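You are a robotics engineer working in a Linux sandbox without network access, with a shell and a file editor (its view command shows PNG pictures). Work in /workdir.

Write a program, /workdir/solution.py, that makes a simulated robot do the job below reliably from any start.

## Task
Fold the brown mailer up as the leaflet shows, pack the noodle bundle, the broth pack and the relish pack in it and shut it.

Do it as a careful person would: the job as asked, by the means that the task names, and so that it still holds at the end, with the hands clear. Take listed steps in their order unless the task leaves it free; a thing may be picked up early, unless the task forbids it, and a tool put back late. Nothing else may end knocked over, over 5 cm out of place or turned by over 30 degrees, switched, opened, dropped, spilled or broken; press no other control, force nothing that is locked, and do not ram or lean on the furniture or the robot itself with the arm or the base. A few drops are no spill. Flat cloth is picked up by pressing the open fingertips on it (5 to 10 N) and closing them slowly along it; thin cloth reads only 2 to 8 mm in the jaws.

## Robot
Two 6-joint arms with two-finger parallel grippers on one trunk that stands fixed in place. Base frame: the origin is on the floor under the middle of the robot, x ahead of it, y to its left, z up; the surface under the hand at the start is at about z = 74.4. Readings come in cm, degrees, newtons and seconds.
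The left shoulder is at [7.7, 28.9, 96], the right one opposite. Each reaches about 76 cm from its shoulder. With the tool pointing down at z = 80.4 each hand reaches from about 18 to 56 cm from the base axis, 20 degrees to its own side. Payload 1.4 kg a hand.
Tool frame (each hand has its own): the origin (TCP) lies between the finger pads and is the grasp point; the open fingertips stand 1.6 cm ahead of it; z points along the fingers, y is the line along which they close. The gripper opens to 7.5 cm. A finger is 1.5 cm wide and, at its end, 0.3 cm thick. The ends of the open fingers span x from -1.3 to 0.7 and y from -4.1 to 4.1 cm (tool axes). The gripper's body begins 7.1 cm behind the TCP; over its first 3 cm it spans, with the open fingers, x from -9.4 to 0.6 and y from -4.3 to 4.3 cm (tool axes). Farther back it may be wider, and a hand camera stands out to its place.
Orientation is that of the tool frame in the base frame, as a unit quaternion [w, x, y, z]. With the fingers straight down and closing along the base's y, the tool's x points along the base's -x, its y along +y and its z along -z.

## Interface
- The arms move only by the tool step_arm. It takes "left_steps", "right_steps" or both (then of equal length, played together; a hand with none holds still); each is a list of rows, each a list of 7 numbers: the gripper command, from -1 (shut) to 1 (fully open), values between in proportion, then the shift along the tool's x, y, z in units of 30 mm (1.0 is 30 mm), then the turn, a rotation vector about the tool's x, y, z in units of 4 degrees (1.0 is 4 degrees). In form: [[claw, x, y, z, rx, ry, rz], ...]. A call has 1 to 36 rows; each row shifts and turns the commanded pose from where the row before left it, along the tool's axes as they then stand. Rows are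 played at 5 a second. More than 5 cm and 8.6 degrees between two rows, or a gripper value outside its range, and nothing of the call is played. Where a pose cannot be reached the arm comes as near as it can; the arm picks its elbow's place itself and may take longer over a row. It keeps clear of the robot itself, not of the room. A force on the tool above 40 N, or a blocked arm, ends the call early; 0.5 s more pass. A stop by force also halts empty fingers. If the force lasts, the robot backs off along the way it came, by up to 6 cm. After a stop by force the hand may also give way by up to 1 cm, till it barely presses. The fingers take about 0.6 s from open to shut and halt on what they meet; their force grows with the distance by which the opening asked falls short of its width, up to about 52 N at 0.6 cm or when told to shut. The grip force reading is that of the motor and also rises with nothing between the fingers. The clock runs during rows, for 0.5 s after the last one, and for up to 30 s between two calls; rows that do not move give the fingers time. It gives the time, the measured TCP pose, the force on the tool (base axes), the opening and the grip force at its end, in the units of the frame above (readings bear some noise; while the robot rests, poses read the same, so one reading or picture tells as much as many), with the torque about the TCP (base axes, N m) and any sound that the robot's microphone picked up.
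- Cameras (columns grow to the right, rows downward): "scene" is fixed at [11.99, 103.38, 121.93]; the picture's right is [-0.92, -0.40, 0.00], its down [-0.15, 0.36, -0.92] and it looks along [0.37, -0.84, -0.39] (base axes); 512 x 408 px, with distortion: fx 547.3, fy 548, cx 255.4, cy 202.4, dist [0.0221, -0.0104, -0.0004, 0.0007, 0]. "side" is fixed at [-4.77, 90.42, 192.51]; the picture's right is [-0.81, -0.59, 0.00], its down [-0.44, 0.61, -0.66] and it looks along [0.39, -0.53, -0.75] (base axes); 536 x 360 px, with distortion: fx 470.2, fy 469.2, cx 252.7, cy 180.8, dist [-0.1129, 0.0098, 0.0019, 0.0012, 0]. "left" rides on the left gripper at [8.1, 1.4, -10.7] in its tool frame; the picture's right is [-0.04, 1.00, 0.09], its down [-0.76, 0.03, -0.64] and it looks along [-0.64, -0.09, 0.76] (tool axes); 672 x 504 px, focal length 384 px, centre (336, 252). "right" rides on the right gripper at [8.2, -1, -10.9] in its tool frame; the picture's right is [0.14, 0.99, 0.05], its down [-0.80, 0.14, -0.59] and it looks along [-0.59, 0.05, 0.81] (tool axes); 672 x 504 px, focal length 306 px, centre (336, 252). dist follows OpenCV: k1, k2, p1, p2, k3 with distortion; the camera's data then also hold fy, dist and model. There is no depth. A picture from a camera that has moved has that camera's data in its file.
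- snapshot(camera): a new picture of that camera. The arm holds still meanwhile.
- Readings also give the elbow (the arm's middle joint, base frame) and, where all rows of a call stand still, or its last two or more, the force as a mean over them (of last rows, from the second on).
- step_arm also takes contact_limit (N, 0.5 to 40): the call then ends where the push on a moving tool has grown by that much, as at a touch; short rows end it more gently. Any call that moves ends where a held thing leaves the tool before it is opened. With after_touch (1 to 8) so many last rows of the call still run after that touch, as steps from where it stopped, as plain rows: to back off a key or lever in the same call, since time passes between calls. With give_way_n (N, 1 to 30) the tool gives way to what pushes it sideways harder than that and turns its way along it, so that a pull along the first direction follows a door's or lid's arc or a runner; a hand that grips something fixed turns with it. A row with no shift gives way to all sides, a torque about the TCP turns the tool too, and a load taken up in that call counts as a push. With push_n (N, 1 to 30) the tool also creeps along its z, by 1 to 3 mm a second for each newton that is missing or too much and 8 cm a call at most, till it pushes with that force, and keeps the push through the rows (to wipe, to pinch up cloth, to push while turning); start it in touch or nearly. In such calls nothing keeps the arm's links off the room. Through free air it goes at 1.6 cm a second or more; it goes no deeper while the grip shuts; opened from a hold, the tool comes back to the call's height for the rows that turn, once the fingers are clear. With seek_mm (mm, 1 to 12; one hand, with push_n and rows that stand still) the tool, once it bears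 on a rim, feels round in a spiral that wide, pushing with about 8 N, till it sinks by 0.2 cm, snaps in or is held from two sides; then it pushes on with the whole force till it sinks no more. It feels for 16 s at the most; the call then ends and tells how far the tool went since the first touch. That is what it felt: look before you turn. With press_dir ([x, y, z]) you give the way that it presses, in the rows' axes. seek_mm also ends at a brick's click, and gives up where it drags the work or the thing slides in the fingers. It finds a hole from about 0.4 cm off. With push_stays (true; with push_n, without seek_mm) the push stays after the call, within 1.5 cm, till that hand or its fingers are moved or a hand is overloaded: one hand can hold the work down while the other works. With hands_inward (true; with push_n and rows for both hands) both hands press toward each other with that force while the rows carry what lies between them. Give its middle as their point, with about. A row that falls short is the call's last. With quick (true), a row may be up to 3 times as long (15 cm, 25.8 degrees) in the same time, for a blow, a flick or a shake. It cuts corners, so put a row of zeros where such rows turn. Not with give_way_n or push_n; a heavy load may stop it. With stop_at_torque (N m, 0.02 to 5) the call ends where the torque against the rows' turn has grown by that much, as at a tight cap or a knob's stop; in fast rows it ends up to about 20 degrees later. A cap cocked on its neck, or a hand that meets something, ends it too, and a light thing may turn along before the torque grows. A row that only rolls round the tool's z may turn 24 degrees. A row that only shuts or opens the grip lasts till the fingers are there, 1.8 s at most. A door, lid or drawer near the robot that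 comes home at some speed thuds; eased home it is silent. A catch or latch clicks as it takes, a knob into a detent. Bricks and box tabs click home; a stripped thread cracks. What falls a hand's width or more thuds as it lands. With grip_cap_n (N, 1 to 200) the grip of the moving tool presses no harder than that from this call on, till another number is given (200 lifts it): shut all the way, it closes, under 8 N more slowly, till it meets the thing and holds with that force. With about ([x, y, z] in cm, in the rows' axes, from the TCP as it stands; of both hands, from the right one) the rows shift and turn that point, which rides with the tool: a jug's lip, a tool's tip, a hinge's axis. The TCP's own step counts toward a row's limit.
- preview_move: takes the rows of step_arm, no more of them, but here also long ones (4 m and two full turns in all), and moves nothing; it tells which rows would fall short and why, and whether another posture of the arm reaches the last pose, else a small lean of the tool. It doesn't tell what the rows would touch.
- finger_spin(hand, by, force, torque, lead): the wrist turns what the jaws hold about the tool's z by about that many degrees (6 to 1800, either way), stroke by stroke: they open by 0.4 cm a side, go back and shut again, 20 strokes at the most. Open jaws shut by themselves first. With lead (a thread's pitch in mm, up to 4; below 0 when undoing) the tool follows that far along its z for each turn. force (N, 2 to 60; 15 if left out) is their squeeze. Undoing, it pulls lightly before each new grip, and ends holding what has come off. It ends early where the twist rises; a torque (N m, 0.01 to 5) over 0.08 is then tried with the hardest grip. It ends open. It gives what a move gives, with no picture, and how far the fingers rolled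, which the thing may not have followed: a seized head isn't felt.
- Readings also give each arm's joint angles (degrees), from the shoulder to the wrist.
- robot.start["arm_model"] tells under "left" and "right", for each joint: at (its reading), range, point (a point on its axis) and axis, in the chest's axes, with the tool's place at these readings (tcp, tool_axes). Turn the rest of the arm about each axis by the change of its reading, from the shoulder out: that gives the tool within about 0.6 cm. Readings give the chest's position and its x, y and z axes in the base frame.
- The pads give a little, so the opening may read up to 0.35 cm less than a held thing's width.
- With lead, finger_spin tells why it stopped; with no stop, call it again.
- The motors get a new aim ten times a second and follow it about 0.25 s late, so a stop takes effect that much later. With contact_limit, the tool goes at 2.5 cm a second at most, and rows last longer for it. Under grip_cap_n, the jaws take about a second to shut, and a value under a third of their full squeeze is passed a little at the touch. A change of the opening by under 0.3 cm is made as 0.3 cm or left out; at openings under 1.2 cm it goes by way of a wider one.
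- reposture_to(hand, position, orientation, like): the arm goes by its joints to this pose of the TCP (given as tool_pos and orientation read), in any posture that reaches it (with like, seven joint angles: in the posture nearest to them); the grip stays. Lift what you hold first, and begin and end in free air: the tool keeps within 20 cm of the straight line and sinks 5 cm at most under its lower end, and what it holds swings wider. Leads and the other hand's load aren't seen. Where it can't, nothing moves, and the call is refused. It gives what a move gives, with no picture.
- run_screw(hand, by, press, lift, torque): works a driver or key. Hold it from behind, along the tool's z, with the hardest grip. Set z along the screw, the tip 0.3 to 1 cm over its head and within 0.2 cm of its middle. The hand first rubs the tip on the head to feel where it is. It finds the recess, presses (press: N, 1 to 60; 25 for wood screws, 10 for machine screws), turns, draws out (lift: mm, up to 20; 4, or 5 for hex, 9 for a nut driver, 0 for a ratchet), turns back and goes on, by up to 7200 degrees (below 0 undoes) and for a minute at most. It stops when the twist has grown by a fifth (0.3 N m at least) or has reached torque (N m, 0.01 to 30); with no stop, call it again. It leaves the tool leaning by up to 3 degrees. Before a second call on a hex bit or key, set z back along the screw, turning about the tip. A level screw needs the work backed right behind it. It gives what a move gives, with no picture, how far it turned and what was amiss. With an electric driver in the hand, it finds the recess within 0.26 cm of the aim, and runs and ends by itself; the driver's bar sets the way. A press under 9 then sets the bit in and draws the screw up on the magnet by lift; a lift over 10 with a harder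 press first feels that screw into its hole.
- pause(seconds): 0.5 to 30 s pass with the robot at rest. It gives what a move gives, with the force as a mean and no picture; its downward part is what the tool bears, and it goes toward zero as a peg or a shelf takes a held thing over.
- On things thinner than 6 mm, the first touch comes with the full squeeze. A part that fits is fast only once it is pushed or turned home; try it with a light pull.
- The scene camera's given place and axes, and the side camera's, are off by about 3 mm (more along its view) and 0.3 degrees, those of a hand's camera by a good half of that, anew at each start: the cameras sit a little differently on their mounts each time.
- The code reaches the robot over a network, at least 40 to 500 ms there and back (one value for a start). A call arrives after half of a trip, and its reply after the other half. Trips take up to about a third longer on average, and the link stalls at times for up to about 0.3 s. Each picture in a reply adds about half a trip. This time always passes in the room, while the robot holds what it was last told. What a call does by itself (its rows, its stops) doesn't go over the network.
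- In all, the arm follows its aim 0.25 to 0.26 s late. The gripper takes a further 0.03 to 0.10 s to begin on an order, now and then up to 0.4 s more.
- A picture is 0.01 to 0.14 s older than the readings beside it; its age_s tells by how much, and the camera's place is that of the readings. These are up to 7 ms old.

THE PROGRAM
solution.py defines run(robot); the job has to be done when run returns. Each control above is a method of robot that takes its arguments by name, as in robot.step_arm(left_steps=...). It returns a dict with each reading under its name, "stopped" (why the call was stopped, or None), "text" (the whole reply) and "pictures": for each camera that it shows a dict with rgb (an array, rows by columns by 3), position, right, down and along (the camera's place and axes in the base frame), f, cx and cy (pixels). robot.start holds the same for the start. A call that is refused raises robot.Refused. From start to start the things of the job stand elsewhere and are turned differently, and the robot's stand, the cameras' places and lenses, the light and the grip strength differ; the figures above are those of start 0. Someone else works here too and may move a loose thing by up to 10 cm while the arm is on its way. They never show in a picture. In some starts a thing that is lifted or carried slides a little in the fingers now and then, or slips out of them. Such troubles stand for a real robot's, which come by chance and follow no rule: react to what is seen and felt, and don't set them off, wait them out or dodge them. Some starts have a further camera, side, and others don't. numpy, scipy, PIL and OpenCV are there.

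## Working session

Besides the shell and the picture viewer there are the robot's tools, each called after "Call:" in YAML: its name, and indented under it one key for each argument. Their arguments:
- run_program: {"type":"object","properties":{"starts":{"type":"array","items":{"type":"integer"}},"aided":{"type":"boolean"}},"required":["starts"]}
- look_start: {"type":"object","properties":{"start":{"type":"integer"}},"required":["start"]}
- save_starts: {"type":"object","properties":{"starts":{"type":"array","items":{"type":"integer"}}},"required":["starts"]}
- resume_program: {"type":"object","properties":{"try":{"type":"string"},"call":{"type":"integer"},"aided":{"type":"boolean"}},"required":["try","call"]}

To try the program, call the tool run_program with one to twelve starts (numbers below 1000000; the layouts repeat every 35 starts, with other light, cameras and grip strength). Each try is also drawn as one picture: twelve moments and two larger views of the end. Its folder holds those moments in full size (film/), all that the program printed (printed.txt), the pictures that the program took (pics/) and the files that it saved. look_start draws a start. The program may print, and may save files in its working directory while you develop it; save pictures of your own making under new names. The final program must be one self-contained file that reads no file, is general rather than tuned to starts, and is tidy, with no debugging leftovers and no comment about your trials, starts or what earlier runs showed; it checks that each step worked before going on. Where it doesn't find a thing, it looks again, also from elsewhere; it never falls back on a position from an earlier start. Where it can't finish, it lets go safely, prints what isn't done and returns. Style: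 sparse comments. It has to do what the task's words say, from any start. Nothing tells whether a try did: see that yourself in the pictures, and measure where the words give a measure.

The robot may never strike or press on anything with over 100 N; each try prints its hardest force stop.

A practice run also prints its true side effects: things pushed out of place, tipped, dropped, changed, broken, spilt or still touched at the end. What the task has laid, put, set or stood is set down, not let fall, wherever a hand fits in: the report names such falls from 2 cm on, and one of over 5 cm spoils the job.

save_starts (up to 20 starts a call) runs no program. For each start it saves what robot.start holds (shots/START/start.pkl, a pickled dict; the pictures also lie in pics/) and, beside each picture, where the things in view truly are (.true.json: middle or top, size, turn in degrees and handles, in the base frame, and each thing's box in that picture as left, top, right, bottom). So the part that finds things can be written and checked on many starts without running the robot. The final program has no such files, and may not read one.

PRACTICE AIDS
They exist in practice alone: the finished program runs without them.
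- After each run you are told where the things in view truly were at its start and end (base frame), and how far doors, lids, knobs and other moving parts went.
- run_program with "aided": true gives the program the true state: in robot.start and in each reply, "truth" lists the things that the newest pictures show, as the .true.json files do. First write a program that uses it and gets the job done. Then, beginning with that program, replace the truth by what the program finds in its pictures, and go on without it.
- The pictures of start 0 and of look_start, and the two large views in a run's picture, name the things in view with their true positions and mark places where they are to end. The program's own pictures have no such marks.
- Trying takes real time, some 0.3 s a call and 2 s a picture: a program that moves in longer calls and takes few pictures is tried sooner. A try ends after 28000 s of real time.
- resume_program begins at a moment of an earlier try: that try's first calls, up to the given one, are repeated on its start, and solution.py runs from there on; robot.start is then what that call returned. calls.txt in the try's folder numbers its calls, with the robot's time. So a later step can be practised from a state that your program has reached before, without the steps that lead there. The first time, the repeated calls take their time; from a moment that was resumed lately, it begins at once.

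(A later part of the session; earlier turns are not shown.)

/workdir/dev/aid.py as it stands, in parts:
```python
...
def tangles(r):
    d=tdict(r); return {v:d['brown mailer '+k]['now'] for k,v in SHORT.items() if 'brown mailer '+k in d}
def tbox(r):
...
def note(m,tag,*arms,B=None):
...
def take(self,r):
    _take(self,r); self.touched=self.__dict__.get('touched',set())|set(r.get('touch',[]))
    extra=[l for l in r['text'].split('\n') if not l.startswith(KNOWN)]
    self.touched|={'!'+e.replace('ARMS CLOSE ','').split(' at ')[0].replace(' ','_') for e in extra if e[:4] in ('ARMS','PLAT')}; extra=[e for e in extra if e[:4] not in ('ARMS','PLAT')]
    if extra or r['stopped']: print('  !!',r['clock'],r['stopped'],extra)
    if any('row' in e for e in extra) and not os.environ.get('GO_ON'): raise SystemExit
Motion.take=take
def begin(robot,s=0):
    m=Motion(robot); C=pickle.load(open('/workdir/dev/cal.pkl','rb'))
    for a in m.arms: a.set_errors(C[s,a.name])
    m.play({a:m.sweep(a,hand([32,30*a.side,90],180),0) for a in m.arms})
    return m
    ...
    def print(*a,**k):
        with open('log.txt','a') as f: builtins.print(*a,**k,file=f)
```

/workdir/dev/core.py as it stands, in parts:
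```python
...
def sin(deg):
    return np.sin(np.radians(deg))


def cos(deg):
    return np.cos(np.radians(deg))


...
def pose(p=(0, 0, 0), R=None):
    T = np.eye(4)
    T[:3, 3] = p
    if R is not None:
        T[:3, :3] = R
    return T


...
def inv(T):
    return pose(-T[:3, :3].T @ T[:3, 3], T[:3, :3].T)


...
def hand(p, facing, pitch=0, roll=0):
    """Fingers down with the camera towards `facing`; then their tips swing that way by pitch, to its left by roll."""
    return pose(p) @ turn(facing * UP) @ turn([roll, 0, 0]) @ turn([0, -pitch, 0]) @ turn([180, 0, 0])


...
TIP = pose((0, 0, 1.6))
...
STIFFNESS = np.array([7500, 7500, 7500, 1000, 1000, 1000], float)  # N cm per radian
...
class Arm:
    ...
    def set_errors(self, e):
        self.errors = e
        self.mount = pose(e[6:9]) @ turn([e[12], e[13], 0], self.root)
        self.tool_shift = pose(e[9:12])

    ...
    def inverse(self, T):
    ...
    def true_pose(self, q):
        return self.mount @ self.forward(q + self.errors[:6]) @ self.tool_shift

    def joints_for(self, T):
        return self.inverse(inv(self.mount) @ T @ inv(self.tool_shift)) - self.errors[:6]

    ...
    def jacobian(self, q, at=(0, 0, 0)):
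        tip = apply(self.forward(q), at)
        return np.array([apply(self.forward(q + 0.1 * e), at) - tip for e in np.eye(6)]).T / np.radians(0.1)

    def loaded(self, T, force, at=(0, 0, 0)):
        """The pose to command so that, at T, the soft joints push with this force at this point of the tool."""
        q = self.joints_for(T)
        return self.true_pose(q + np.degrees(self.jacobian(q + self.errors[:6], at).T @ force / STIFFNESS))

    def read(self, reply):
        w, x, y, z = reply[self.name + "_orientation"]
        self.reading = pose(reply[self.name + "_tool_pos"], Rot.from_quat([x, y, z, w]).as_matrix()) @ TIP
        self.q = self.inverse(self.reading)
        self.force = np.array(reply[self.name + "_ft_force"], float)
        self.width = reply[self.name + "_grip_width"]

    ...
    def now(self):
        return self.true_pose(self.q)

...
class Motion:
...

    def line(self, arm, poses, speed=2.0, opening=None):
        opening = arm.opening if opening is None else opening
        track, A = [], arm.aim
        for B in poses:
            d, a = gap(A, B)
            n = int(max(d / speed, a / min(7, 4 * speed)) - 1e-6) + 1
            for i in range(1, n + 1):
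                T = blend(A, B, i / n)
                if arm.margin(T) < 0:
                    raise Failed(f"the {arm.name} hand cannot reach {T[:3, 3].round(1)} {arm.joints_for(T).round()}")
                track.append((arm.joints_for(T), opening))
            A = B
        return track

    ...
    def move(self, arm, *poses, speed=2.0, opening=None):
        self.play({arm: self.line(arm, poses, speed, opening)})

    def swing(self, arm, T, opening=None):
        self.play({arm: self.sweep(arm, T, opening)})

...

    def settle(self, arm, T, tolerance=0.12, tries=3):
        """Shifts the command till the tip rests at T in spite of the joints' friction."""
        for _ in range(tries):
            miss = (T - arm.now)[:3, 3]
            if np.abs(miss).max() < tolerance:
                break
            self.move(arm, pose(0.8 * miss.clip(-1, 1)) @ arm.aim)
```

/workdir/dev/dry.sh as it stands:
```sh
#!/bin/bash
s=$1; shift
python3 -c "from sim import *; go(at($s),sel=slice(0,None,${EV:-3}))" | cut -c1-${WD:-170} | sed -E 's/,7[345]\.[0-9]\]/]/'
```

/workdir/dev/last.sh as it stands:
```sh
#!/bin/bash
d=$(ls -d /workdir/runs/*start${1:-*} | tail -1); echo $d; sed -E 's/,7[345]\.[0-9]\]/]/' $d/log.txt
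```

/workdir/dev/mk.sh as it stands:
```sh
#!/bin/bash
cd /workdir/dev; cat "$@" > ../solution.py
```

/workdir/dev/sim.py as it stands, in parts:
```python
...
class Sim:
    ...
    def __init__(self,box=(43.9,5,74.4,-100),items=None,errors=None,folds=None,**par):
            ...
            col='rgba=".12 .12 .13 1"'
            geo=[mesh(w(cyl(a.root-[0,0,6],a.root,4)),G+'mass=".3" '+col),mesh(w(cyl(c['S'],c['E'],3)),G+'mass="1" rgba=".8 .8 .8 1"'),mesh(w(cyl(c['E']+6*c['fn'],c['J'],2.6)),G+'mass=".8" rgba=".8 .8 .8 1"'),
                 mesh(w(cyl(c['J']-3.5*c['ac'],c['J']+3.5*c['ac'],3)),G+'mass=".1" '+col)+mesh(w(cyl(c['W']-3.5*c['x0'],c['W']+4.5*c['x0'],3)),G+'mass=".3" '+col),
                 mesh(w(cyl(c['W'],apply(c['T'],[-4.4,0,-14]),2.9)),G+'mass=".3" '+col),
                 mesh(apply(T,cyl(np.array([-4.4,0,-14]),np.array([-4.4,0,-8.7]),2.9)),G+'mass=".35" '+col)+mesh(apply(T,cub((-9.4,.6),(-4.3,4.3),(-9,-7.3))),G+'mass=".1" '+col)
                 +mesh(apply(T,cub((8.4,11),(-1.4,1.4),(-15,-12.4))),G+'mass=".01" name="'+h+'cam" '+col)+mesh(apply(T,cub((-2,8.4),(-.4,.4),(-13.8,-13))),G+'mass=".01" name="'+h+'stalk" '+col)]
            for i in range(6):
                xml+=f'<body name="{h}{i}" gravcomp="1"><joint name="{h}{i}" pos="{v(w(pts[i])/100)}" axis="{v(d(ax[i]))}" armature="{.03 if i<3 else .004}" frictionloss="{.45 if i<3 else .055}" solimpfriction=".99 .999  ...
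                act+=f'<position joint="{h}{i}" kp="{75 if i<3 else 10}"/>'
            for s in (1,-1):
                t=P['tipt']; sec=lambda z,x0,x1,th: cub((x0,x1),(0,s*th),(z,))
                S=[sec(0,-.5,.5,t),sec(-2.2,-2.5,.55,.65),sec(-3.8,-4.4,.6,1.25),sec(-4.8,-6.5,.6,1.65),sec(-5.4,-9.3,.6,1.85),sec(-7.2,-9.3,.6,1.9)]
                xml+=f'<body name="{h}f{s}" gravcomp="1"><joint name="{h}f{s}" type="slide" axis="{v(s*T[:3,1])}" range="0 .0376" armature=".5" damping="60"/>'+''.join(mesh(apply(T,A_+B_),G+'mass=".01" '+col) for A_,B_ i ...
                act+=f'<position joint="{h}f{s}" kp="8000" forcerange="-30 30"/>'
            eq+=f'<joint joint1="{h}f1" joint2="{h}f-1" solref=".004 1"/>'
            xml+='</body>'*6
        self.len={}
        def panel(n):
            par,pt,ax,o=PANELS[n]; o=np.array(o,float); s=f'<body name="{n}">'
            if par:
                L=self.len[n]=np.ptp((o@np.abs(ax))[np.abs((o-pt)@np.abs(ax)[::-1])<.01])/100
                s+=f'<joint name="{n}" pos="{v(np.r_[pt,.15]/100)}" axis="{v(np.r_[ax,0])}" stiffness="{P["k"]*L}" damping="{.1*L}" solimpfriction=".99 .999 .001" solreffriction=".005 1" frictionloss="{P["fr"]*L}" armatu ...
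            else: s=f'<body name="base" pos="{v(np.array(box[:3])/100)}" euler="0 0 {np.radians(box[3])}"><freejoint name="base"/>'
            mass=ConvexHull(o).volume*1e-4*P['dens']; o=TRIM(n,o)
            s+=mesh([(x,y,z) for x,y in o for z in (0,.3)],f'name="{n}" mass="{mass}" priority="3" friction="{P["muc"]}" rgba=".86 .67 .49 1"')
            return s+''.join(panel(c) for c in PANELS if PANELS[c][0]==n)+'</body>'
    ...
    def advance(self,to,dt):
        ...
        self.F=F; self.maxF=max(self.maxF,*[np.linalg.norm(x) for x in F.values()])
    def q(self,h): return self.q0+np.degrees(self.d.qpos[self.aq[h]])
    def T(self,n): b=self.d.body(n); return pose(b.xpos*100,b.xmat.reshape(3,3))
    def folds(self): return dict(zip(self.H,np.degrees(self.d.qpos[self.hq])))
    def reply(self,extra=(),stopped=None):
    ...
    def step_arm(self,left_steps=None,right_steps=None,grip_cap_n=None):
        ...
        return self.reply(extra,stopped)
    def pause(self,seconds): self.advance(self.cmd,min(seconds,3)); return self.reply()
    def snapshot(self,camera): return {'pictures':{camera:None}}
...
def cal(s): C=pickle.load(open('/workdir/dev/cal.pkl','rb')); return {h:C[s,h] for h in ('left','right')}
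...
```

```bash
cd /workdir/dev; tail -3 ../runs/020_start7/calls.txt | cut -c1-200; python3 - <<'E'
s=open('aid.py').read()
s=s.replace("""Motion.take=take
""","""    if 'sim' not in sys.modules and hasattr(self.left,'q_aim'):
        with open('state.pkl','ab') as f: pickle.dump((skey(r),{a.name:dict(q_aim=a.q_aim,opening=a.opening,errors=a.errors) for a in self.arms},{k:v for k,v in r.items() if k!='pictures'},getattr(self,'kept',None)),f)
Motion.take=take
def skey(r): return tuple(r['left_tool_pos'])+tuple(r['right_tool_pos'])+(r['clock'],)
def states(path):
    with open(path,'rb') as f:
        while f.peek(1): yield pickle.load(f)
def resume(robot,name):
    m=Motion(robot); k=np.array(skey(robot.start)); s=min(states(f'/workdir/runs/{name}/state.pkl'),key=lambda s:np.abs(k-s[0]).sum()); print('resumed',np.abs(k-s[0]).sum())
    for a in m.arms: a.__dict__.update(s[1][a.name]); a.set_errors(a.errors)
    m.kept=s[3]
    return m
""")
open('aid.py','w').write(s)
s=open('core.py').read()
s=s.replace('''    def line(self, arm''','''    def resync(self, arm):
        """Sets the commanded pose anew; the hand has to be in free air."""
        T = arm.reading @ inv(TIP)
        x, y, z, w = Rot.from_matrix(T[:3, :3]).as_quat()
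        arm.q_aim = arm.q
        self.take(self.robot.reposture_to(hand=arm.name, position=T[:3, 3].tolist(), orientation=[w, x, y, z]))

    def line(self, arm''')
open('core.py','w').write(s)
s=open('sim.py').read()
s=s.replace("    def pause(self","""    def reposture_to(self,hand,position,orientation):
        self.advance({**self.cmd,hand:self.A[hand].inverse(pose(position,Rot.from_quat(np.roll(orientation,-1)).as_matrix())@TIP)},1); return self.reply()
    def pause(self""")
open('sim.py','w').write(s)
E
cat > crease.py <<'E'
def RANGE(n): return (-120,178)
def TRIM(n,o):
    o=o.copy()
    if 'inner' in n: o[:,0]=np.clip(o[:,0],-23.3,23.3)
    return o
class Crease:
    def __init__(s,sim): s.sim=sim; s.rest=np.zeros(16)
    def preset(s,n,a): i=s.sim.H.index(n); s.rest[i]=a; s.sim.d.qpos[s.sim.hq[i]]=np.radians(a); s.update(0)
    def update(s,dt):
        S=s.sim; q=np.degrees(S.d.qpos[S.hq]); s.rest=np.clip(s.rest,np.minimum(q-19,q/2),q+19); S.m.qpos_spring[S.hq]=np.radians(s.rest)
E
cat > e7.py <<'E'
def run(robot):
    if 'sim' in sys.modules: m=begin(robot,7); L,R=m.arms
    else:
        m=Motion(robot); L,R=m.arms; C=pickle.load(open('/workdir/dev/cal.pkl','rb'))
        for a in m.arms: a.set_errors(C[7,a.name])
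        d=L.reading[:3,:3].T@[-.5,.1,1]/3
        m.take(robot.step_arm(left_steps=[[1,*d,0,0,0]]*13)); note(m,'free130',L)
        for a in m.arms: m.resync(a)
        note(m,'sync',L,R); m.swing(L,hand([30,25,92],150),0)
    B=tbox(m.reply); W=lambda *f: B[:3,:3]@f
    hold=lambda z: B@hand([1.5,3.8,z],10,-40)
    m.swing(R,hold(9),2); m.move(R,hold(.4),speed=1); m.move(R,R.loaded(hold(0),W(0,-2,-20)),speed=1); note(m,'hold',R)
    f=lambda y,z,a: B@hand([-5,y,z],180,-25,-np.clip(a-80,10,30))
    def arc(a,F=0,r=4.8): return L.loaded(f(-5.9-r*cos(a)-.45*sin(a),.15+r*sin(a)-.45*cos(a),a),W(0,F*sin(a),F*cos(a)))
    a0=20; m.swing(L,f(-13,7,0),0); m.move(L,f(-13,2,0),arc(a0))
    for a in (70,90,110,130,150,165,180):
        m.move(L,*[arc(t,min(5,(t-a0)/8)) for t in np.linspace(a0,a,10)],speed=1); note(m,f'to{a}',L)
        m.move(L,*[arc(t,min(3,(t-a0)/10)) for t in np.linspace(a,a0,10)],speed=1); note(m,f'back{a0}'); B=tbox(m.reply)
    m.take(robot.pause(seconds=20)); note(m,'20s')
E
./mk.sh core.py aid.py e7.py; ./dry.sh "7,folds={'front':55},k=1.8"
```

```text
53 141.3 s step_arm
54 162.2 s pause
55 165.1 s step_arm
hold t11 box[38.1,10.5]-102/0 F55 |r [1.52 3.78 0.59] d[10.15 -6.92 -9.84] F[ 0.6 1.4 22.1] R:base
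to70 t19 box[38.1,10.5]-102/0 F87 |l [-4.75 -6.59 5.07] d[0.16 3.43 1.67] F[-0.4 -3.3 -1.4] L:front R:base
back20 t23 box[38.1,10.5]-102/0 F57 L:front R:base
to90 t26 box[38.1,10.5]-102/0 F91 LFe0.3 RFe0.3 |l [-4.68 -6.18 5.14] d[-0.14 4.39 1.76] F[ 0.3 -4.8 0.2] L:front R:base
back20 t30 box[38.1,10.5]-102/0 F57 L:front R:base
to110 t34 box[38.2,10.5]-102/0 F106 LFe0.3 RFe0.3 |l [-4.67 -5.04 4.81] d[-0.42 2.99 1.9 ] F[ 0.4 -6.1 3.1] L:front R:base
back20 t38 box[38.2,10.6]-102/0 F57 L:front R:base
to130 t43 box[38.2,10.6]-103/0 F124 |l [-4.71 -3.66 4.13] d[-0.62 1.9 0.72] F[-0.3 -6.2 5.9] L:front R:base
back20 t47 box[38.2,10.6]-103/0 F64 L:front R:base
to150 t52 box[38.3,10.6]-103/0 F141 LFe-9 RFe-9 |l [-4.61 -2.61 3.26] d[-0.83 0.35 -0.75] F[-1.5 -8.6 14.6] L:front R:base
back20 t57 box[38.3,10.6]-103/0 F72 LFe-1.2 RFe-1.2 L:front R:base
to165 t62 box[38.3,10.6]-103/0 F157 LFe-74 RFe-74 |l [-4.63 -1.74 2.3 ] d[-0.89 -1.08 -1.68] F[-1. -6.5 14. ] L:front R:base
back20 t67 box[38.4,10.6]-103/0 F84 LFe-57 RFe-57 L:front R:base
to180 t74 box[38.4,10.6]-103/0 F169 LFe-90 RFe-90 lid-0.3 |l [-4.62 -1.14 1.45] d[-0.91 -2.62 -2.69] F[-2.1 -7.9 17.3] L:front R:base
back20 t79 box[38.4,10.6]-103/0 F86 LFe-73 RFe-73 L:front R:base
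20s t82 box[38.4,10.6]-103/0 F85 LFe-72 RFe-72 R:base
```

Call:
resume_program:
  try: "020_start7"
  call: 55
  aided: true

```text
start 7: the program ran to its end; ended at 280 s after 24 calls; force stops 0; side effects: kit box is still touched; kit box front is still touched; picture: runs/021_start7/film.png
truly, at the start (base frame, cm): brown mailer middle [38.1, 10.5, 75.0], turned -102.0 degrees; noodle bundle middle [30.3, -18.6, 75.7], turned -50.0 degrees; brown mailer inside top [38.5, 10.4, 75.1], turned -102.0 degrees; broth pack middle [52.0, 48.5, 75.6], turned 17.0 degrees; relish pack middle [38.9, -39.1, 75.6], turned -151.0 degrees; brown mailer right inner wall middle [33.7, -9.5, 75.0], turned to 0.0 degrees (shut 90.0, open 0.0); brown mailer right wall top middle [34.5, -6.1, 75.0], turned to 0.0 degrees (shut 90.0, open 0.0); brown mailer right outer wall middle [35.2, -2.7, 75.0], turned to -0.0 degrees (shut 90.0, open 0.0); brown mailer right front ear middle [26.7, 0.0, 75.0], turned to -0.0 degrees (shut 90.0, open 0.0); brown mailer right back ear middle [44.1, -3.8, 75.0], turned to 0.0 degrees (shut 90.0, open 0.0); brown mailer front wall middle [29.3, 12.4, 75.0], turned to 0.0 degrees (shut 90.0, open 0.0); brown mailer left front ear middle [32.1, 24.7, 75.0], turned to -0.0 degrees (shut 90.0, open 0.0); brown mailer left outer wall middle [41.0, 23.6, 75.0], turned to -0.0 degrees (shut 90.0, open 0.0); brown mailer right lid wing middle [53.2, -4.7, 75.0], turned to 0.0 degrees (shut 90.0, open 0.0); brown mailer left wall top middle [41.7, 27.0, 75.0], turned to 0.0 degrees (shut 90.0, open 0.0); brown mailer back wall middle [47.0, 8.5, 75.0], turned to -0.0 degrees (shut 90.0, open 0.0)
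truly, at the end (base frame, cm): brown mailer middle [37.9, 9.9, 75.0], turned -101.0 degrees; noodle bundle middle [30.3, -18.6, 75.7], turned -50.0 degrees; brown mailer inside top [38.3, 9.8, 75.1], turned -101.0 degrees; broth pack middle [52.0, 48.5, 75.6], turned 17.0 degrees; relish pack middle [38.9, -39.1, 75.6], turned -151.0 degrees; brown mailer back wall middle [46.8, 8.1, 75.0], turned to 0.0 degrees (shut 90.0, open 0.0); brown mailer front wall middle [29.5, 11.5, 76.6], turned to 31.5 degrees (shut 90.0, open 0.0); brown mailer left front ear middle [32.0, 23.9, 76.6], turned to -0.0 degrees (shut 90.0, open 0.0); brown mailer right back ear middle [44.2, -4.2, 75.0], turned to 0.0 degrees (shut 90.0, open 0.0); brown mailer left outer wall middle [40.5, 23.1, 75.0], turned to 0.0 degrees (shut 90.0, open 0.0); brown mailer right outer wall middle [35.3, -3.4, 75.0], turned to 0.0 degrees (shut 90.0, open 0.0); brown mailer lid middle [55.5, 6.4, 75.0], turned to -0.0 degrees (shut 90.0, open 0.0); brown mailer left wall top middle [41.1, 26.5, 75.0], turned to -0.0 degrees (shut 90.0, open 0.0); brown mailer left back ear middle [49.1, 20.5, 75.0], turned to 0.0 degrees (shut 90.0, open 0.0); brown mailer right wall top middle [34.6, -6.8, 75.0], turned to -0.0 degrees (shut 90.0, open 0.0); brown mailer right front ear middle [27.1, -0.9, 76.6], turned to -0.0 degrees (shut 90.0, open 0.0)
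truly, parts that move: brown mailer right inner wall turns from 90 (shut) to 0 (open) degrees: 0 at the start, 0 to 0 on the way, -0 at the end; brown mailer right wall top turns from 90 (shut) to 0 (open) degrees: 0 at the start, 0 to 0 on the way, -0 at the end; brown mailer right outer wall turns from 90 (shut) to 0 (open) degrees: -0 at the start, -0 to 0.2 on the way, 0 at the end; brown mailer right front ear turns from 90 (shut) to 0 (open) degrees: -0 at the start, -0 to -0 on the way, -0 at the end; brown mailer right back ear turns from 90 (shut) to 0 (open) degrees: 0 at the start, 0 to 0 on the way, 0 at the end; brown mailer front wall turns from 90 (shut) to 0 (open) degrees: 0 at the start, 0 to 129.8 on the way, 31.5 at the end; brown mailer left front ear turns from 90 (shut) to 0 (open) degrees: -0 at the start, -0 to -0 on the way, -0 at the end; brown mailer left outer wall turns from 90 (shut) to 0 (open) degrees: -0 at the start, -0 to 0.2 on the way, 0 at the end
```

```bash
cd /workdir/dev; ./last.sh
```

```text
/workdir/runs/021_start7
free130 t168 box[37.9,9.9]-101/0 F72 |l [ -4.34 -12.75 11.26] d[ 0.73 6.43 -9.47] F[-0.6 1.7 -0.4] w7.51/0
sync t171 box[37.9,9.9]-101/0 F72 |l [ -4.4 -12.73 11.23] d[ 0.05 -0.02 0.02] F[0.1 0.6 0.1] w7.51/0 |r [40.26 1.92 15.14] d[ 0.01 0.01 -0. ] F[-0.8 1.3 0. ]
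hold t184 box[37.9,9.8]-101/0 F72 |r [ 2.08 3.64 -0.08] d[ 9.26 -6.87 -8.99] F[ 3.2 -0.4 23.4]
to70 t193 box[37.9,9.8]-101/0 F104 |l [-4.69 -4.84 5.92] d[0.11 1.63 0.84] F[-0. -3. 0.4]
back20 t197 box[37.9,9.8]-101/0 F76
to90 t201 box[37.9,9.9]-101/0 F76 |l [-4.48 -2.18 6.84] d[-0.13 0.38 0.09] F[ 0.3 -1.8 -0.1]
back20 t205 box[37.9,9.9]-101/0 F37
to110 t210 box[37.9,9.9]-101/0 F59 |l [-5.06 -2.01 6.52] d[0.01 0.03 0.17] F[ 0.4 2.2 -0.8]
back20 t214 box[37.9,9.9]-101/0 F36
to130 t219 box[37.9,9.9]-101/0 F57 |l [-5.26 -2.06 4.75] d[-0.05 0.27 0.08] F[-0.2 -0. -0.3]
back20 t224 box[37.9,9.9]-101/0 F32
to150 t229 box[37.9,9.9]-101/0 F55 |l [-5.48 -2.21 2.51] d[-0.03 0.03 -0.03] F[ 1. -2.9 0. ]
back20 t234 box[37.9,9.9]-101/0 F34
to165 t241 box[37.9,9.9]-101/0 F54 |l [-5.5 -2.84 0.64] d[-0.13 0.01 -0.05] F[-0.3 -1.1 0.3]
back20 t246 box[37.9,9.9]-101/0 F32
to180 t253 box[37.9,9.9]-101/0 F53 |l [-5.45 -2.94 0.16] d[-0.26 -0.8 -1.43] F[ -2.8 -11.3 18.5]
back20 t259 box[37.9,9.9]-101/0 F32
20s t280 box[37.9,9.9]-101/0 F32
```

```bash
cd /workdir/dev; grep -E ' 8[3-7]\.' ../runs/020_start7/calls.txt; python3 - <<'E'
s=open('core.py').read()
s=s.replace('''    def settle(self''','''    def follow(self, arm, poses, most=10, speed=1.0):
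        """Leads the tip through the poses against a load, making up for the give of the joints."""
        lead = np.zeros(6)
        for T in poses:
            q = arm.joints_for(T)
            self.move(arm, arm.true_pose(q + lead), speed=speed)
            lead += 0.8 * (q - arm.q)
            lead /= max(1, np.linalg.norm(arm.push(lead)) / most)

    def settle(self''')
s=s.replace('''    def read(self''','''    def push(self, lead=None):
        """The force with which the tip pushes when the command leads the joints by this much."""
        lead = self.q_aim - self.q if lead is None else lead
        weight = np.sqrt(STIFFNESS)
        return np.linalg.lstsq(self.jacobian(self.q).T / weight[:, None], np.radians(lead) * weight, rcond=None)[0]

    def read(self''')
open('core.py','w').write(s)
s=open('e7.py').read()
s=s[:s.index('    def arc')].replace('[-.5,.1,1]','[0,0,1]').replace('*13','*7').replace('free130','free')+'''    def arc(a,r=4.6): return f(-5.9-r*cos(a)-.45*sin(a),.15+r*sin(a)-.45*cos(a),a)
    m.swing(L,f(-14,7,0),0); m.move(L,f(-13.5,1,0),arc(15))
    for a,t in ((60,0),(60,10),(90,0),(90,10),(110,0),(130,0),(130,10),(150,0),(165,0),(176,0)):
        a0=tangles(m.reply)['F']-10
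        m.follow(L,[arc(t) for t in np.linspace(a0,a,int((a-a0)/18)+2)]+[arc(a)]); note(m,f'to{a}',L); print('   push',B[:3,:3].T@L.push())
        if t: m.take(robot.pause(seconds=t)); note(m,'held',L)
        m.move(L,*[arc(t) for t in np.linspace(a,a0,5)],speed=1); note(m,f'back'); B=tbox(m.reply)
    m.take(robot.pause(seconds=30)); note(m,'30s')
'''
open('e7.py','w').write(s)
E
./mk.sh core.py aid.py e7.py; ./dry.sh "7,folds={'front':25},k=1.8" | grep -E '!|to|Fail' | cut -c1-120
```

```text
37 84.3 s step_arm
38 85.3 s step_arm
39 87.2 s step_arm
to60 t21 box[38.1,10.5]-102/0 F66 |l [-5.04 -8.88 3.91] d[0.12 4.41 1.71] F[-0.7 -5.4 2.9] L:front R:base
to60 t28 box[38.2,10.5]-102/0 F65 |l [-5.05 -9.02 3.8 ] d[0.32 4.13 1.7 ] F[-0.6 -4.7 1.7] L:front R:base
to90 t39 box[38.2,10.5]-103/0 F86 |l [-5.05 -6.75 4.68] d[0.22 4.38 1.77] F[-0.8 -4.2 -1.1] L:front R:base
to90 t48 box[38.3,10.6]-103/0 F84 |l [-4.97 -6.98 4.62] d[0.04 4.02 1.4 ] F[ 0. -4.4 0.6] L:front R:base
to110 t61 box[38.4,10.6]-103/0 F81 |l [-5.03 -6.78 3.45] d[0.02 6.36 4.6 ] F[ 0.6 -7.5 -1.5] L:front R:base
to130 t72 box[38.5,10.6]-104/0 F84 |l [-4.89 -6.47 2.22] d[-0.19 8.2 5.58] F[ 0.3 -10.7 1.6] L:front R:base
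to130 t84 box[38.9,10.6]-106/0 F84 |l [-4.94 -6.5 2.19] d[-0.28 8.23 5.57] F[ 0.1 -10.8 1.3] L:front R:base
to150 t100 box[41.3,10.7]-117/0 F80 LFe0.3 RFe0.5 RBe0.3 |l [-4.4 -6.44 1.08] d[-0.69 7.91 6.03] F[-0.9 -8.5 -3. ] L:fro
to165 t116 box[41.4,10.5]-118/0 F143 LFe-12 RFe-12 |l [-4.61 -3.83 2.14] d[-0.66 4.03 0.27] F[ -3. -17.9 22.7] L:front R
to176 t129 box[41.6,10.4]-118/0 F157 LFe-74 RFe-74 |l [-4.45 -3. 1.78] d[-0.86 2.63 -0.88] F[ -2.5 -16.9 24. ] L:front R
```

```bash
cd /workdir/dev; python3 - <<'E'
s=open('core.py').read()
a=s.index('    def follow'); b=s.index('    def settle')
s=s[:a]+'''    def follow(self, arm, path, first, last, most=10, stride=1.5, force=0.0):
        """Leads the tip along path(first..last) against a load, pushing as hard as that takes. Tells how far it got."""
        ts = np.linspace(first, last + 0.2 * (last - first), 121)
        points = np.array([path(t)[:3, 3] for t in ts])
        way = np.r_[0, np.linalg.norm(np.diff(points, axis=0), axis=1).cumsum()]
        ahead = np.gradient(points, way, axis=0)
        i, stalls = 0, 0
        while way[100] - way[i] > 0.15 and stalls < 2:
            j = min(100, np.searchsorted(way, way[i] + stride))
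            self.move(arm, arm.loaded(path(ts[j]), force * ahead[j]), speed=1)
            before, i = i, min(119, np.linalg.norm(points - arm.now[:3, 3], axis=1).argmin())
            give = ((ahead[j] @ arm.jacobian(arm.q)) ** 2 / STIFFNESS).sum()
            stalls += force >= most and i <= before + 1
            force = np.clip(force + 0.8 * (way[j] - way[i]) / give, 0, most)
        return ts[i]

'''+s[b:]
open('core.py','w').write(s)
s=open('e7.py').read()
s=s.replace("m.follow(L,[arc(t) for t in np.linspace(a0,a,int((a-a0)/18)+2)]+[arc(a)])","m.follow(L,arc,a0,a)")
open('e7.py','w').write(s)
E
sed -i 's/np.minimum(q-19,q\/2)/np.minimum(q-19,q*.8-15)/' crease.py; sed -i 's/k=2.5/k=1.8/' sim.py
./mk.sh core.py aid.py e7.py; ./dry.sh "7,folds={'front':25}" | grep -E '!|to|Fail' | cut -c1-120
```

```text
to60 t20 box[38.1,10.5]-102/0 F68 |l [-4.99 -8.58 4.09] d[0.45 3.82 1.59] F[-1.5 -4.6 2.7] L:front R:base
to60 t28 box[38.1,10.5]-102/0 F67 |l [-4.95 -8.75 3.87] d[0.32 3.35 1.47] F[-0.2 -3.3 0.3] L:front R:base
to90 t41 box[38.2,10.5]-103/0 F89 |l [-4.95 -6.41 4.73] d[0.13 3.61 1.51] F[ 0.3 -3.4 -0.9] L:front R:base
to90 t51 box[38.2,10.6]-103/0 F88 |l [-4.85 -6.45 4.72] d[0.11 3.57 1.47] F[ 0.2 -3.4 -1. ] L:front R:base
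to110 t65 box[38.4,10.6]-103/0 F108 |l [-5.05 -4.94 4.49] d[-0.15 5.45 4.33] F[ 0.5 -6.2 -1.4] L:front R:base
to130 t78 box[38.5,10.6]-104/0 F126 |l [-4.96 -3.9 3.6 ] d[-0.64 4.13 2.63] F[ 0.5 -6.1 2.1] L:front R:base
to130 t89 box[38.5,10.6]-104/0 F126 |l [-4.97 -3.85 3.57] d[-0.66 4.18 2.65] F[ 0.6 -6.2 2.1] L:front R:base
to150 t103 box[38.7,10.6]-104/0 F143 LFe-12 RFe-12 |l [-4.82 -3.21 2.67] d[-1. 1.56 -0.04] F[ -1. -10.3 14.8] L:front R:
to165 t113 box[38.7,10.6]-105/0 F163 LFe-89 RFe-89 |l [-4.89 -2.36 1.57] d[-1.02 -1.16 -1.6 ] F[-0.1 -5.4 12.1] L:front 
to176 t124 box[38.8,10.6]-105/0 F170 LFe-90 RFe-89 |l [-4.79 -1.86 1.22] d[-1.11 -3.42 -3.03] F[-1. -6. 16.2] L:front R:
```

Call:
resume_program:
  try: "020_start7"
  call: 38
  aided: true

```text
start 7: the program ran to its end; ended at 309 s after 100 calls; force stops 0; side effects: kit box is still touched; picture: runs/022_start7/film.png
truly, at the start (base frame, cm): brown mailer middle [38.1, 10.5, 75.0], turned -102.0 degrees; noodle bundle middle [30.3, -18.6, 75.7], turned -50.0 degrees; brown mailer inside top [38.5, 10.4, 75.1], turned -102.0 degrees; broth pack middle [52.0, 48.5, 75.6], turned 17.0 degrees; relish pack middle [38.9, -39.1, 75.6], turned -151.0 degrees; brown mailer right inner wall middle [33.7, -9.5, 75.0], turned to 0.0 degrees (shut 90.0, open 0.0); brown mailer right wall top middle [34.5, -6.1, 75.0], turned to 0.0 degrees (shut 90.0, open 0.0); brown mailer right outer wall middle [35.2, -2.7, 75.0], turned to -0.0 degrees (shut 90.0, open 0.0); brown mailer right front ear middle [26.7, 0.0, 75.0], turned to -0.0 degrees (shut 90.0, open 0.0); brown mailer right back ear middle [44.1, -3.8, 75.0], turned to 0.0 degrees (shut 90.0, open 0.0); brown mailer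 front wall middle [29.3, 12.4, 75.0], turned to 0.0 degrees (shut 90.0, open 0.0); brown mailer left front ear middle [32.1, 24.7, 75.0], turned to -0.0 degrees (shut 90.0, open 0.0); brown mailer left outer wall middle [41.0, 23.6, 75.0], turned to -0.0 degrees (shut 90.0, open 0.0); brown mailer right lid wing middle [53.2, -4.7, 75.0], turned to 0.0 degrees (shut 90.0, open 0.0); brown mailer left wall top middle [41.7, 27.0, 75.0], turned to 0.0 degrees (shut 90.0, open 0.0); brown mailer back wall middle [47.0, 8.5, 75.0], turned to -0.0 degrees (shut 90.0, open 0.0)
truly, at the end (base frame, cm): brown mailer middle [37.9, 10.4, 75.0], turned -102.0 degrees; noodle bundle middle [30.3, -18.6, 75.7], turned -50.0 degrees; brown mailer inside top [38.3, 10.3, 75.1], turned -102.0 degrees; broth pack middle [52.0, 48.5, 75.6], turned 17.0 degrees; relish pack middle [38.9, -39.1, 75.6], turned -151.0 degrees; brown mailer back wall middle [46.8, 8.5, 75.0], turned to 0.0 degrees (shut 90.0, open 0.0); brown mailer left front ear middle [33.2, 23.6, 78.2], turned to -43.2 degrees (shut 90.0, open 0.0); brown mailer front wall middle [32.5, 11.6, 78.1], turned to 95.6 degrees (shut 90.0, open 0.0); brown mailer right back ear middle [44.0, -3.8, 75.0], turned to 0.0 degrees (shut 90.0, open 0.0); brown mailer left outer wall middle [40.7, 23.6, 75.0], turned to 0.0 degrees (shut 90.0, open 0.0); brown mailer right outer wall middle [35.1, -2.8, 75.0], turned to 0.0 degrees (shut 90.0, open 0.0); brown mailer lid middle [55.5, 6.7, 75.0], turned to -0.0 degrees (shut 90.0, open 0.0); brown mailer left wall top middle [41.5, 27.0, 75.0], turned to -0.0 degrees (shut 90.0, open 0.0); brown mailer right front ear middle [28.2, 0.3, 78.2], turned to -43.2 degrees (shut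 90.0, open 0.0); brown mailer left back ear middle [49.3, 20.9, 75.0], turned to 0.0 degrees (shut 90.0, open 0.0); brown mailer right wall top middle [34.4, -6.2, 75.0], turned to -0.0 degrees (shut 90.0, open 0.0)
truly, parts that move: brown mailer right inner wall turns from 90 (shut) to 0 (open) degrees: 0 at the start, 0 to 0 on the way, -0 at the end; brown mailer right wall top turns from 90 (shut) to 0 (open) degrees: 0 at the start, 0 to 0 on the way, -0 at the end; brown mailer right outer wall turns from 90 (shut) to 0 (open) degrees: -0 at the start, -0 to 0.1 on the way, 0 at the end; brown mailer right front ear turns from 90 (shut) to 0 (open) degrees: -0 at the start, -78.8 to -0 on the way, -43.2 at the end; brown mailer right back ear turns from 90 (shut) to 0 (open) degrees: 0 at the start, 0 to 0 on the way, 0 at the end; brown mailer front wall turns from 90 (shut) to 0 (open) degrees: 0 at the start, 0 to 161.4 on the way, 95.6 at the end; brown mailer left front ear turns from 90 (shut) to 0 (open) degrees: -0 at the start, -78.8 to -0 on the way, -43.2 at the end; brown mailer left outer wall turns from 90 (shut) to 0 (open) degrees: -0 at the start, -0 to 0.1 on the way, 0 at the end
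```

```bash
cd /workdir/dev; ./last.sh
```

```text
/workdir/runs/022_start7
free t88 box[37.9,10.3]-102/0 F25 |l [-3.85 -9.15 7.42] d[ 0.06 0.22 -6.53] F[-1. 0.4 -0.9]
sync t90 box[37.9,10.3]-102/0 F25 |l [-3.88 -9.15 7.39] d[0.03 0. 0.03] F[0.6 0.7 0. ] |r [40.63 2.45 15.14] d[ 0.01 0.01 -0. ] F[ 0.3 -0. 0.1]
hold t103 box[37.9,10.3]-102/0 F25 |r [ 2.27 3.72 -0.08] d[ 9.34 -6.88 -9.09] F[ 2.4 1.4 23. ]
to60 t116 box[37.9,10.3]-102/0 F65 |l [-5.14 -8.74 4.11] d[0.7 4.7 1.98] F[-0.7 -5.6 3.2]
   push [ 1.32  5.7  -1.36]
back t120 box[37.9,10.3]-102/0 F17
to60 t128 box[37.9,10.3]-102/0 F66 |l [-5.15 -8.6 4.23] d[0.64 3.99 1.54] F[-1.1 -6.7 3.1]
   push [ 1.59  5.44 -2.74]
held t139 box[37.9,10.3]-102/0 F67 |l [-5.13 -8.59 4.25] d[0.63 3.98 1.52] F[-1.5 -4.5 2.3]
back t143 box[37.9,10.4]-102/0 F15
to90 t152 box[37.9,10.4]-102/0 F90 |l [-5.04 -6.16 4.83] d[0.24 3.01 1.24] F[ 0.2 -4.3 -2.1]
   push [ 0.25  3.37 -0.05]
back t155 box[37.9,10.4]-102/0 F16
to90 t162 box[37.9,10.4]-102/0 F87 |l [-5.08 -6.47 4.71] d[0.23 2.6 1.03] F[ 1. -3.4 -2.4]
   push [ 0.29  2.89 -0.06]
held t173 box[37.9,10.4]-102/0 F87 |l [-5.08 -6.47 4.71] d[0.23 2.6 1.03] F[-0.6 -3.2 1.2]
back t176 box[37.9,10.4]-102/0 F49
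to110 t188 box[37.9,10.4]-102/0 F108 |l [-5.25 -4.62 4.61] d[0.2 3.7 2.83] F[-1.1 -4.2 -1.6]
   push [ 0.3   5.4  -0.33]
back t192 box[37.9,10.4]-102/0 F59
to130 t203 box[37.9,10.4]-102/0 F125 |l [-5.22 -3.69 3.63] d[-0.16 3. 1.92] F[-0.4 -6.4 2.2]
   push [ 0.33  6.15 -3.02]
back t207 box[37.9,10.4]-102/0 F70
to130 t219 box[37.9,10.4]-102/0 F128 |l [-5.28 -3.19 3.88] d[-0.16 2.86 1.89] F[ 0.5 -3.7 0.9]
   push [ 0.17  5.66 -2.44]
held t230 box[37.9,10.4]-102/0 F128 |l [-5.3 -3.13 3.91] d[-0.14 2.8 1.87] F[ 0.1 -2.7 0.1]
back t233 box[37.9,10.4]-102/0 F76
to150 t245 box[37.9,10.4]-102/0 F143 LFe-18 RFe-18 |l [-5.22 -2.64 2.72] d[-0.66 1.07 -0.1 ] F[-0.1 -7.3 9.2]
   push [  1.85  10.53 -12.82]
back t248 box[37.9,10.4]-102/0 F83 LFe-5 RFe-5
to165 t258 box[37.9,10.4]-102/0 F157 LFe-64 RFe-64 |l [-5.17 -2.21 1.71] d[-0.92 -1.32 -1.73] F[-1.2 -6.4 13. ]
   push [  2.15   9.59 -16.03]
back t262 box[37.9,10.4]-102/0 F90 LFe-33 RFe-33
to176 t274 box[37.9,10.4]-102/0 F161 LFe-79 RFe-79 |l [-5.1 -2.2 1.3] d[-1.1 -2.96 -3.1 ] F[ -3.5 -12.4 25. ]
   push [  4.88  15.75 -27.76]
back t278 box[37.9,10.4]-102/0 F96 LFe-43 RFe-43
30s t309 box[37.9,10.4]-102/0 F96 LFe-43 RFe-43
```

```bash
cd /workdir/dev
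python3 - <<'E'
s=open('sim.py').read()
s=s.replace('priority="3" friction="{P["muc"]}"','friction="{P["muc"]}"').replace('muc=.6','muc=.5').replace('k=1.8','k=1.35').replace('fr=.1,','fr=.03,kf=300,').replace('mu=.9','mu=1.').replace('damping="{.1*L}"','damping="{.06*L}"')
s=s.replace('kp="{75 if i<3 else 10}"','kp="{1/(1/(75 if i<3 else 10)+1/P["kf"])}"')
s=s.replace("    def q(self,h): return self.q0+np.degrees(self.d.qpos[self.aq[h]])","    def q(self,h):\n        q=self.q0+np.degrees(self.d.qpos[self.aq[h]]); k=STIFFNESS/100; return q+(self.cmd[h]-q)*k/(k+self.P['kf'])")
open('sim.py','w').write(s)
E
cat > crease.py <<'E'
def RANGE(n): return (-120,178)
def TRIM(n,o):
    o=o.copy()
    if 'inner' in n: o[:,0]=np.clip(o[:,0],-23.4,23.4)
    return o
class Crease:
    def __init__(s,sim): s.sim=sim; s.rest=np.zeros(16); s.lock=set(); s.k=sim.m.jnt_stiffness.copy()
    def preset(s,n,a): i=s.sim.H.index(n); s.rest[i]=a; s.sim.d.qpos[s.sim.hq[i]]=np.radians(a); s.update(0)
    def update(s,dt):
        S=s.sim; q=np.degrees(S.d.qpos[S.hq]); b=6+S.P.get('back',.37)*np.abs(q); s.rest+=(np.clip(s.rest,q-b,q+b)-s.rest)*min(1,dt/.6); r=s.rest.copy(); f=dict(zip(S.H,q))
        for side in ('left ','right '):
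            if side not in s.lock and abs(f[side+'outer']-90)<6 and f[side+'outer']+f[side+'top']+f[side+'inner']>266 and abs(f[side+'top']-90)<S.P.get('toptol',25): s.lock.add(side); S.sounds.append('click')
            if side in s.lock:
                for n in ('outer','top','inner'): r[S.H.index(side+n)]=90; j=S.m.joint(side+n).id; S.m.jnt_stiffness[j]=s.k[j]*8
        S.m.qpos_spring[S.hq]=np.radians(r)
E
./mk.sh core.py aid.py e7.py; ./dry.sh "7,folds={'front':25}" | grep -E '^(hold|to|back)' | cut -c1-120; ./mk.sh core.py aid.py e6.py; ./dry.sh 7 | grep -E '^(down|rot|squ)' | head -6 | cut -c1-120;  ./mk.sh core.py aid.py e4.py; ./dry.sh 0 | head -8 | cut -c1-120
```

```text
hold t11 box[38.1,10.5]-102/0 F24 |r [ 2.73 2.87 -1.49] d[ 8.94 -6. -7.77] F[-0.9 1.3 17.2] R:base
to60 t20 box[38.1,10.5]-102/0 F63 |l [-4.95 -8.83 4.01] d[0.35 3.61 1.43] F[-1.3 -4.3 2.5] L:front R:base
back t22 box[38.1,10.5]-102/0 F20 L:front R:base
to60 t27 box[38.1,10.5]-102/0 F63 |l [-4.94 -8.81 3.96] d[0.27 3.15 1.25] F[-0.6 -3.5 1.5] L:front R:base
back t33 box[38.2,10.5]-102/0 F20 L:front R:base
to90 t39 box[38.2,10.5]-102/0 F86 |l [-4.92 -6.46 4.76] d[0.07 3.02 1.17] F[ 0.3 -3. -0.6] L:front R:base
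back t42 box[38.2,10.5]-103/0 F21 L:front R:base
to90 t49 box[38.2,10.5]-103/0 F85 |l [-4.9 -6.49 4.75] d[0.04 3.03 1.17] F[ 0.3 -2.9 -0.5] L:front R:base
back t54 box[38.3,10.5]-103/0 F22 L:front R:base
to110 t65 box[38.4,10.5]-103/0 F103 |l [-4.9 -4.96 4.62] d[-0.2 4.09 2.97] F[ 0.7 -5.3 -0.4] L:front R:base
back t69 box[38.4,10.5]-103/0 F59 L:front R:base
to130 t78 box[38.4,10.5]-104/0 F125 |l [-4.94 -3.5 3.84] d[-0.65 3.67 2.27] F[ 0.6 -5.8 2.4] L:front R:base
back t82 box[38.5,10.5]-104/0 F74 L:front R:base
to130 t90 box[38.5,10.5]-104/0 F126 |l [-4.96 -3.47 3.86] d[-0.64 3.64 2.25] F[ 0.7 -5.7 2.4] L:front R:base
back t96 box[38.5,10.5]-104/0 F75 L:front R:base
to150 t104 box[38.6,10.5]-104/0 F142 LFe-16 RFe-16 |l [-4.89 -2.97 2.69] d[-0.93 1.32 -0.06] F[-0.4 -8.5 12. ] L:front R
back t107 box[38.6,10.5]-104/0 F84 LFe-4 RFe-4 L:front R:base
to165 t115 box[38.7,10.5]-105/0 F159 LFe-76 RFe-76 |l [-4.86 -2.58 1.56] d[-1.05 -1.05 -1.58] F[-1.1 -7.1 12.3] L:front 
back t118 box[38.7,10.5]-105/0 F94 LFe-42 RFe-42 L:front R:base
to176 t125 box[38.7,10.5]-105/0 F168 LFe-90 RFe-90 |l [-4.82 -2.41 0.86] d[-1.08 -2.5 -2.46] F[-1. -6.4 16.3] L:front R:
back t128 box[38.7,10.4]-105/0 F100 LFe-51 RFe-51 L:front R:base
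down t10 box[38.1,10.5]-102/0 |l [-4.24 -9.36 -0.55] d[ 0.73 -2.83 -2.9 ] F[-0.7 1. 26.9] L:base L:table
squeeze t11 box[38.0,10.5]-102/0 F0.5 |l [-4.29 -9.37 -0.56] d[ 0.74 -2.71 -2.88] F[-0.1 -5.1 27.5] w7.18/0 L:base L:fro
rot2 t12 box[38.0,10.5]-102/0 F2.8 |l [-4.22 -9.21 -0.32] d[ 0.92 -1.84 -2.6 ] F[-0.2 -4.3 23.6] w7.04/0 L:base L:front
rot8 t13 box[38.0,10.5]-102/0 F10 |l [-4.18 -9.14 0.05] d[ 1.33 0.16 -2.97] F[-0.1 -4.7 24. ] w6.84/0 L:base L:front
rot15 t14 box[38.1,10.5]-102/0 F17 |l [-4.1 -9.12 0.48] d[ 1.71 2.51 -3.72] F[ 0.1 -4.8 24.6] w6.56/0 L:base L:front
rot30 t16 box[38.1,10.5]-102/0 F32 |l [-4.03 -8.68 1.18] d[ 2.17 6.76 -6.18] F[ 0.3 -4.9 24.9] w6.11/0 L:base L:front
turned t13 box[46.1,-0.7]-116/0 L:front R:back R:right back ear R:right outer
turned t26 box[48.7,-2.4]-127/0 L:front R:back R:right back ear R:right outer
  File "/workdir/solution.py", line 336, in run
    m.swing(R,hold(4),7); m.move(R,hold(.4),speed=1); m.move(R,R.loaded(hold(.4),W(0,-3,-16)),speed=1); note(m,'hold',R)
    ~~~~~~~^^^^^^^^^^^^^
  File "/workdir/solution.py", line 237, in swing
    self.play({arm: self.sweep(arm, T, opening)})
                    ~~~~~~~~~~^^^^^^^^^^^^^^^^^
```

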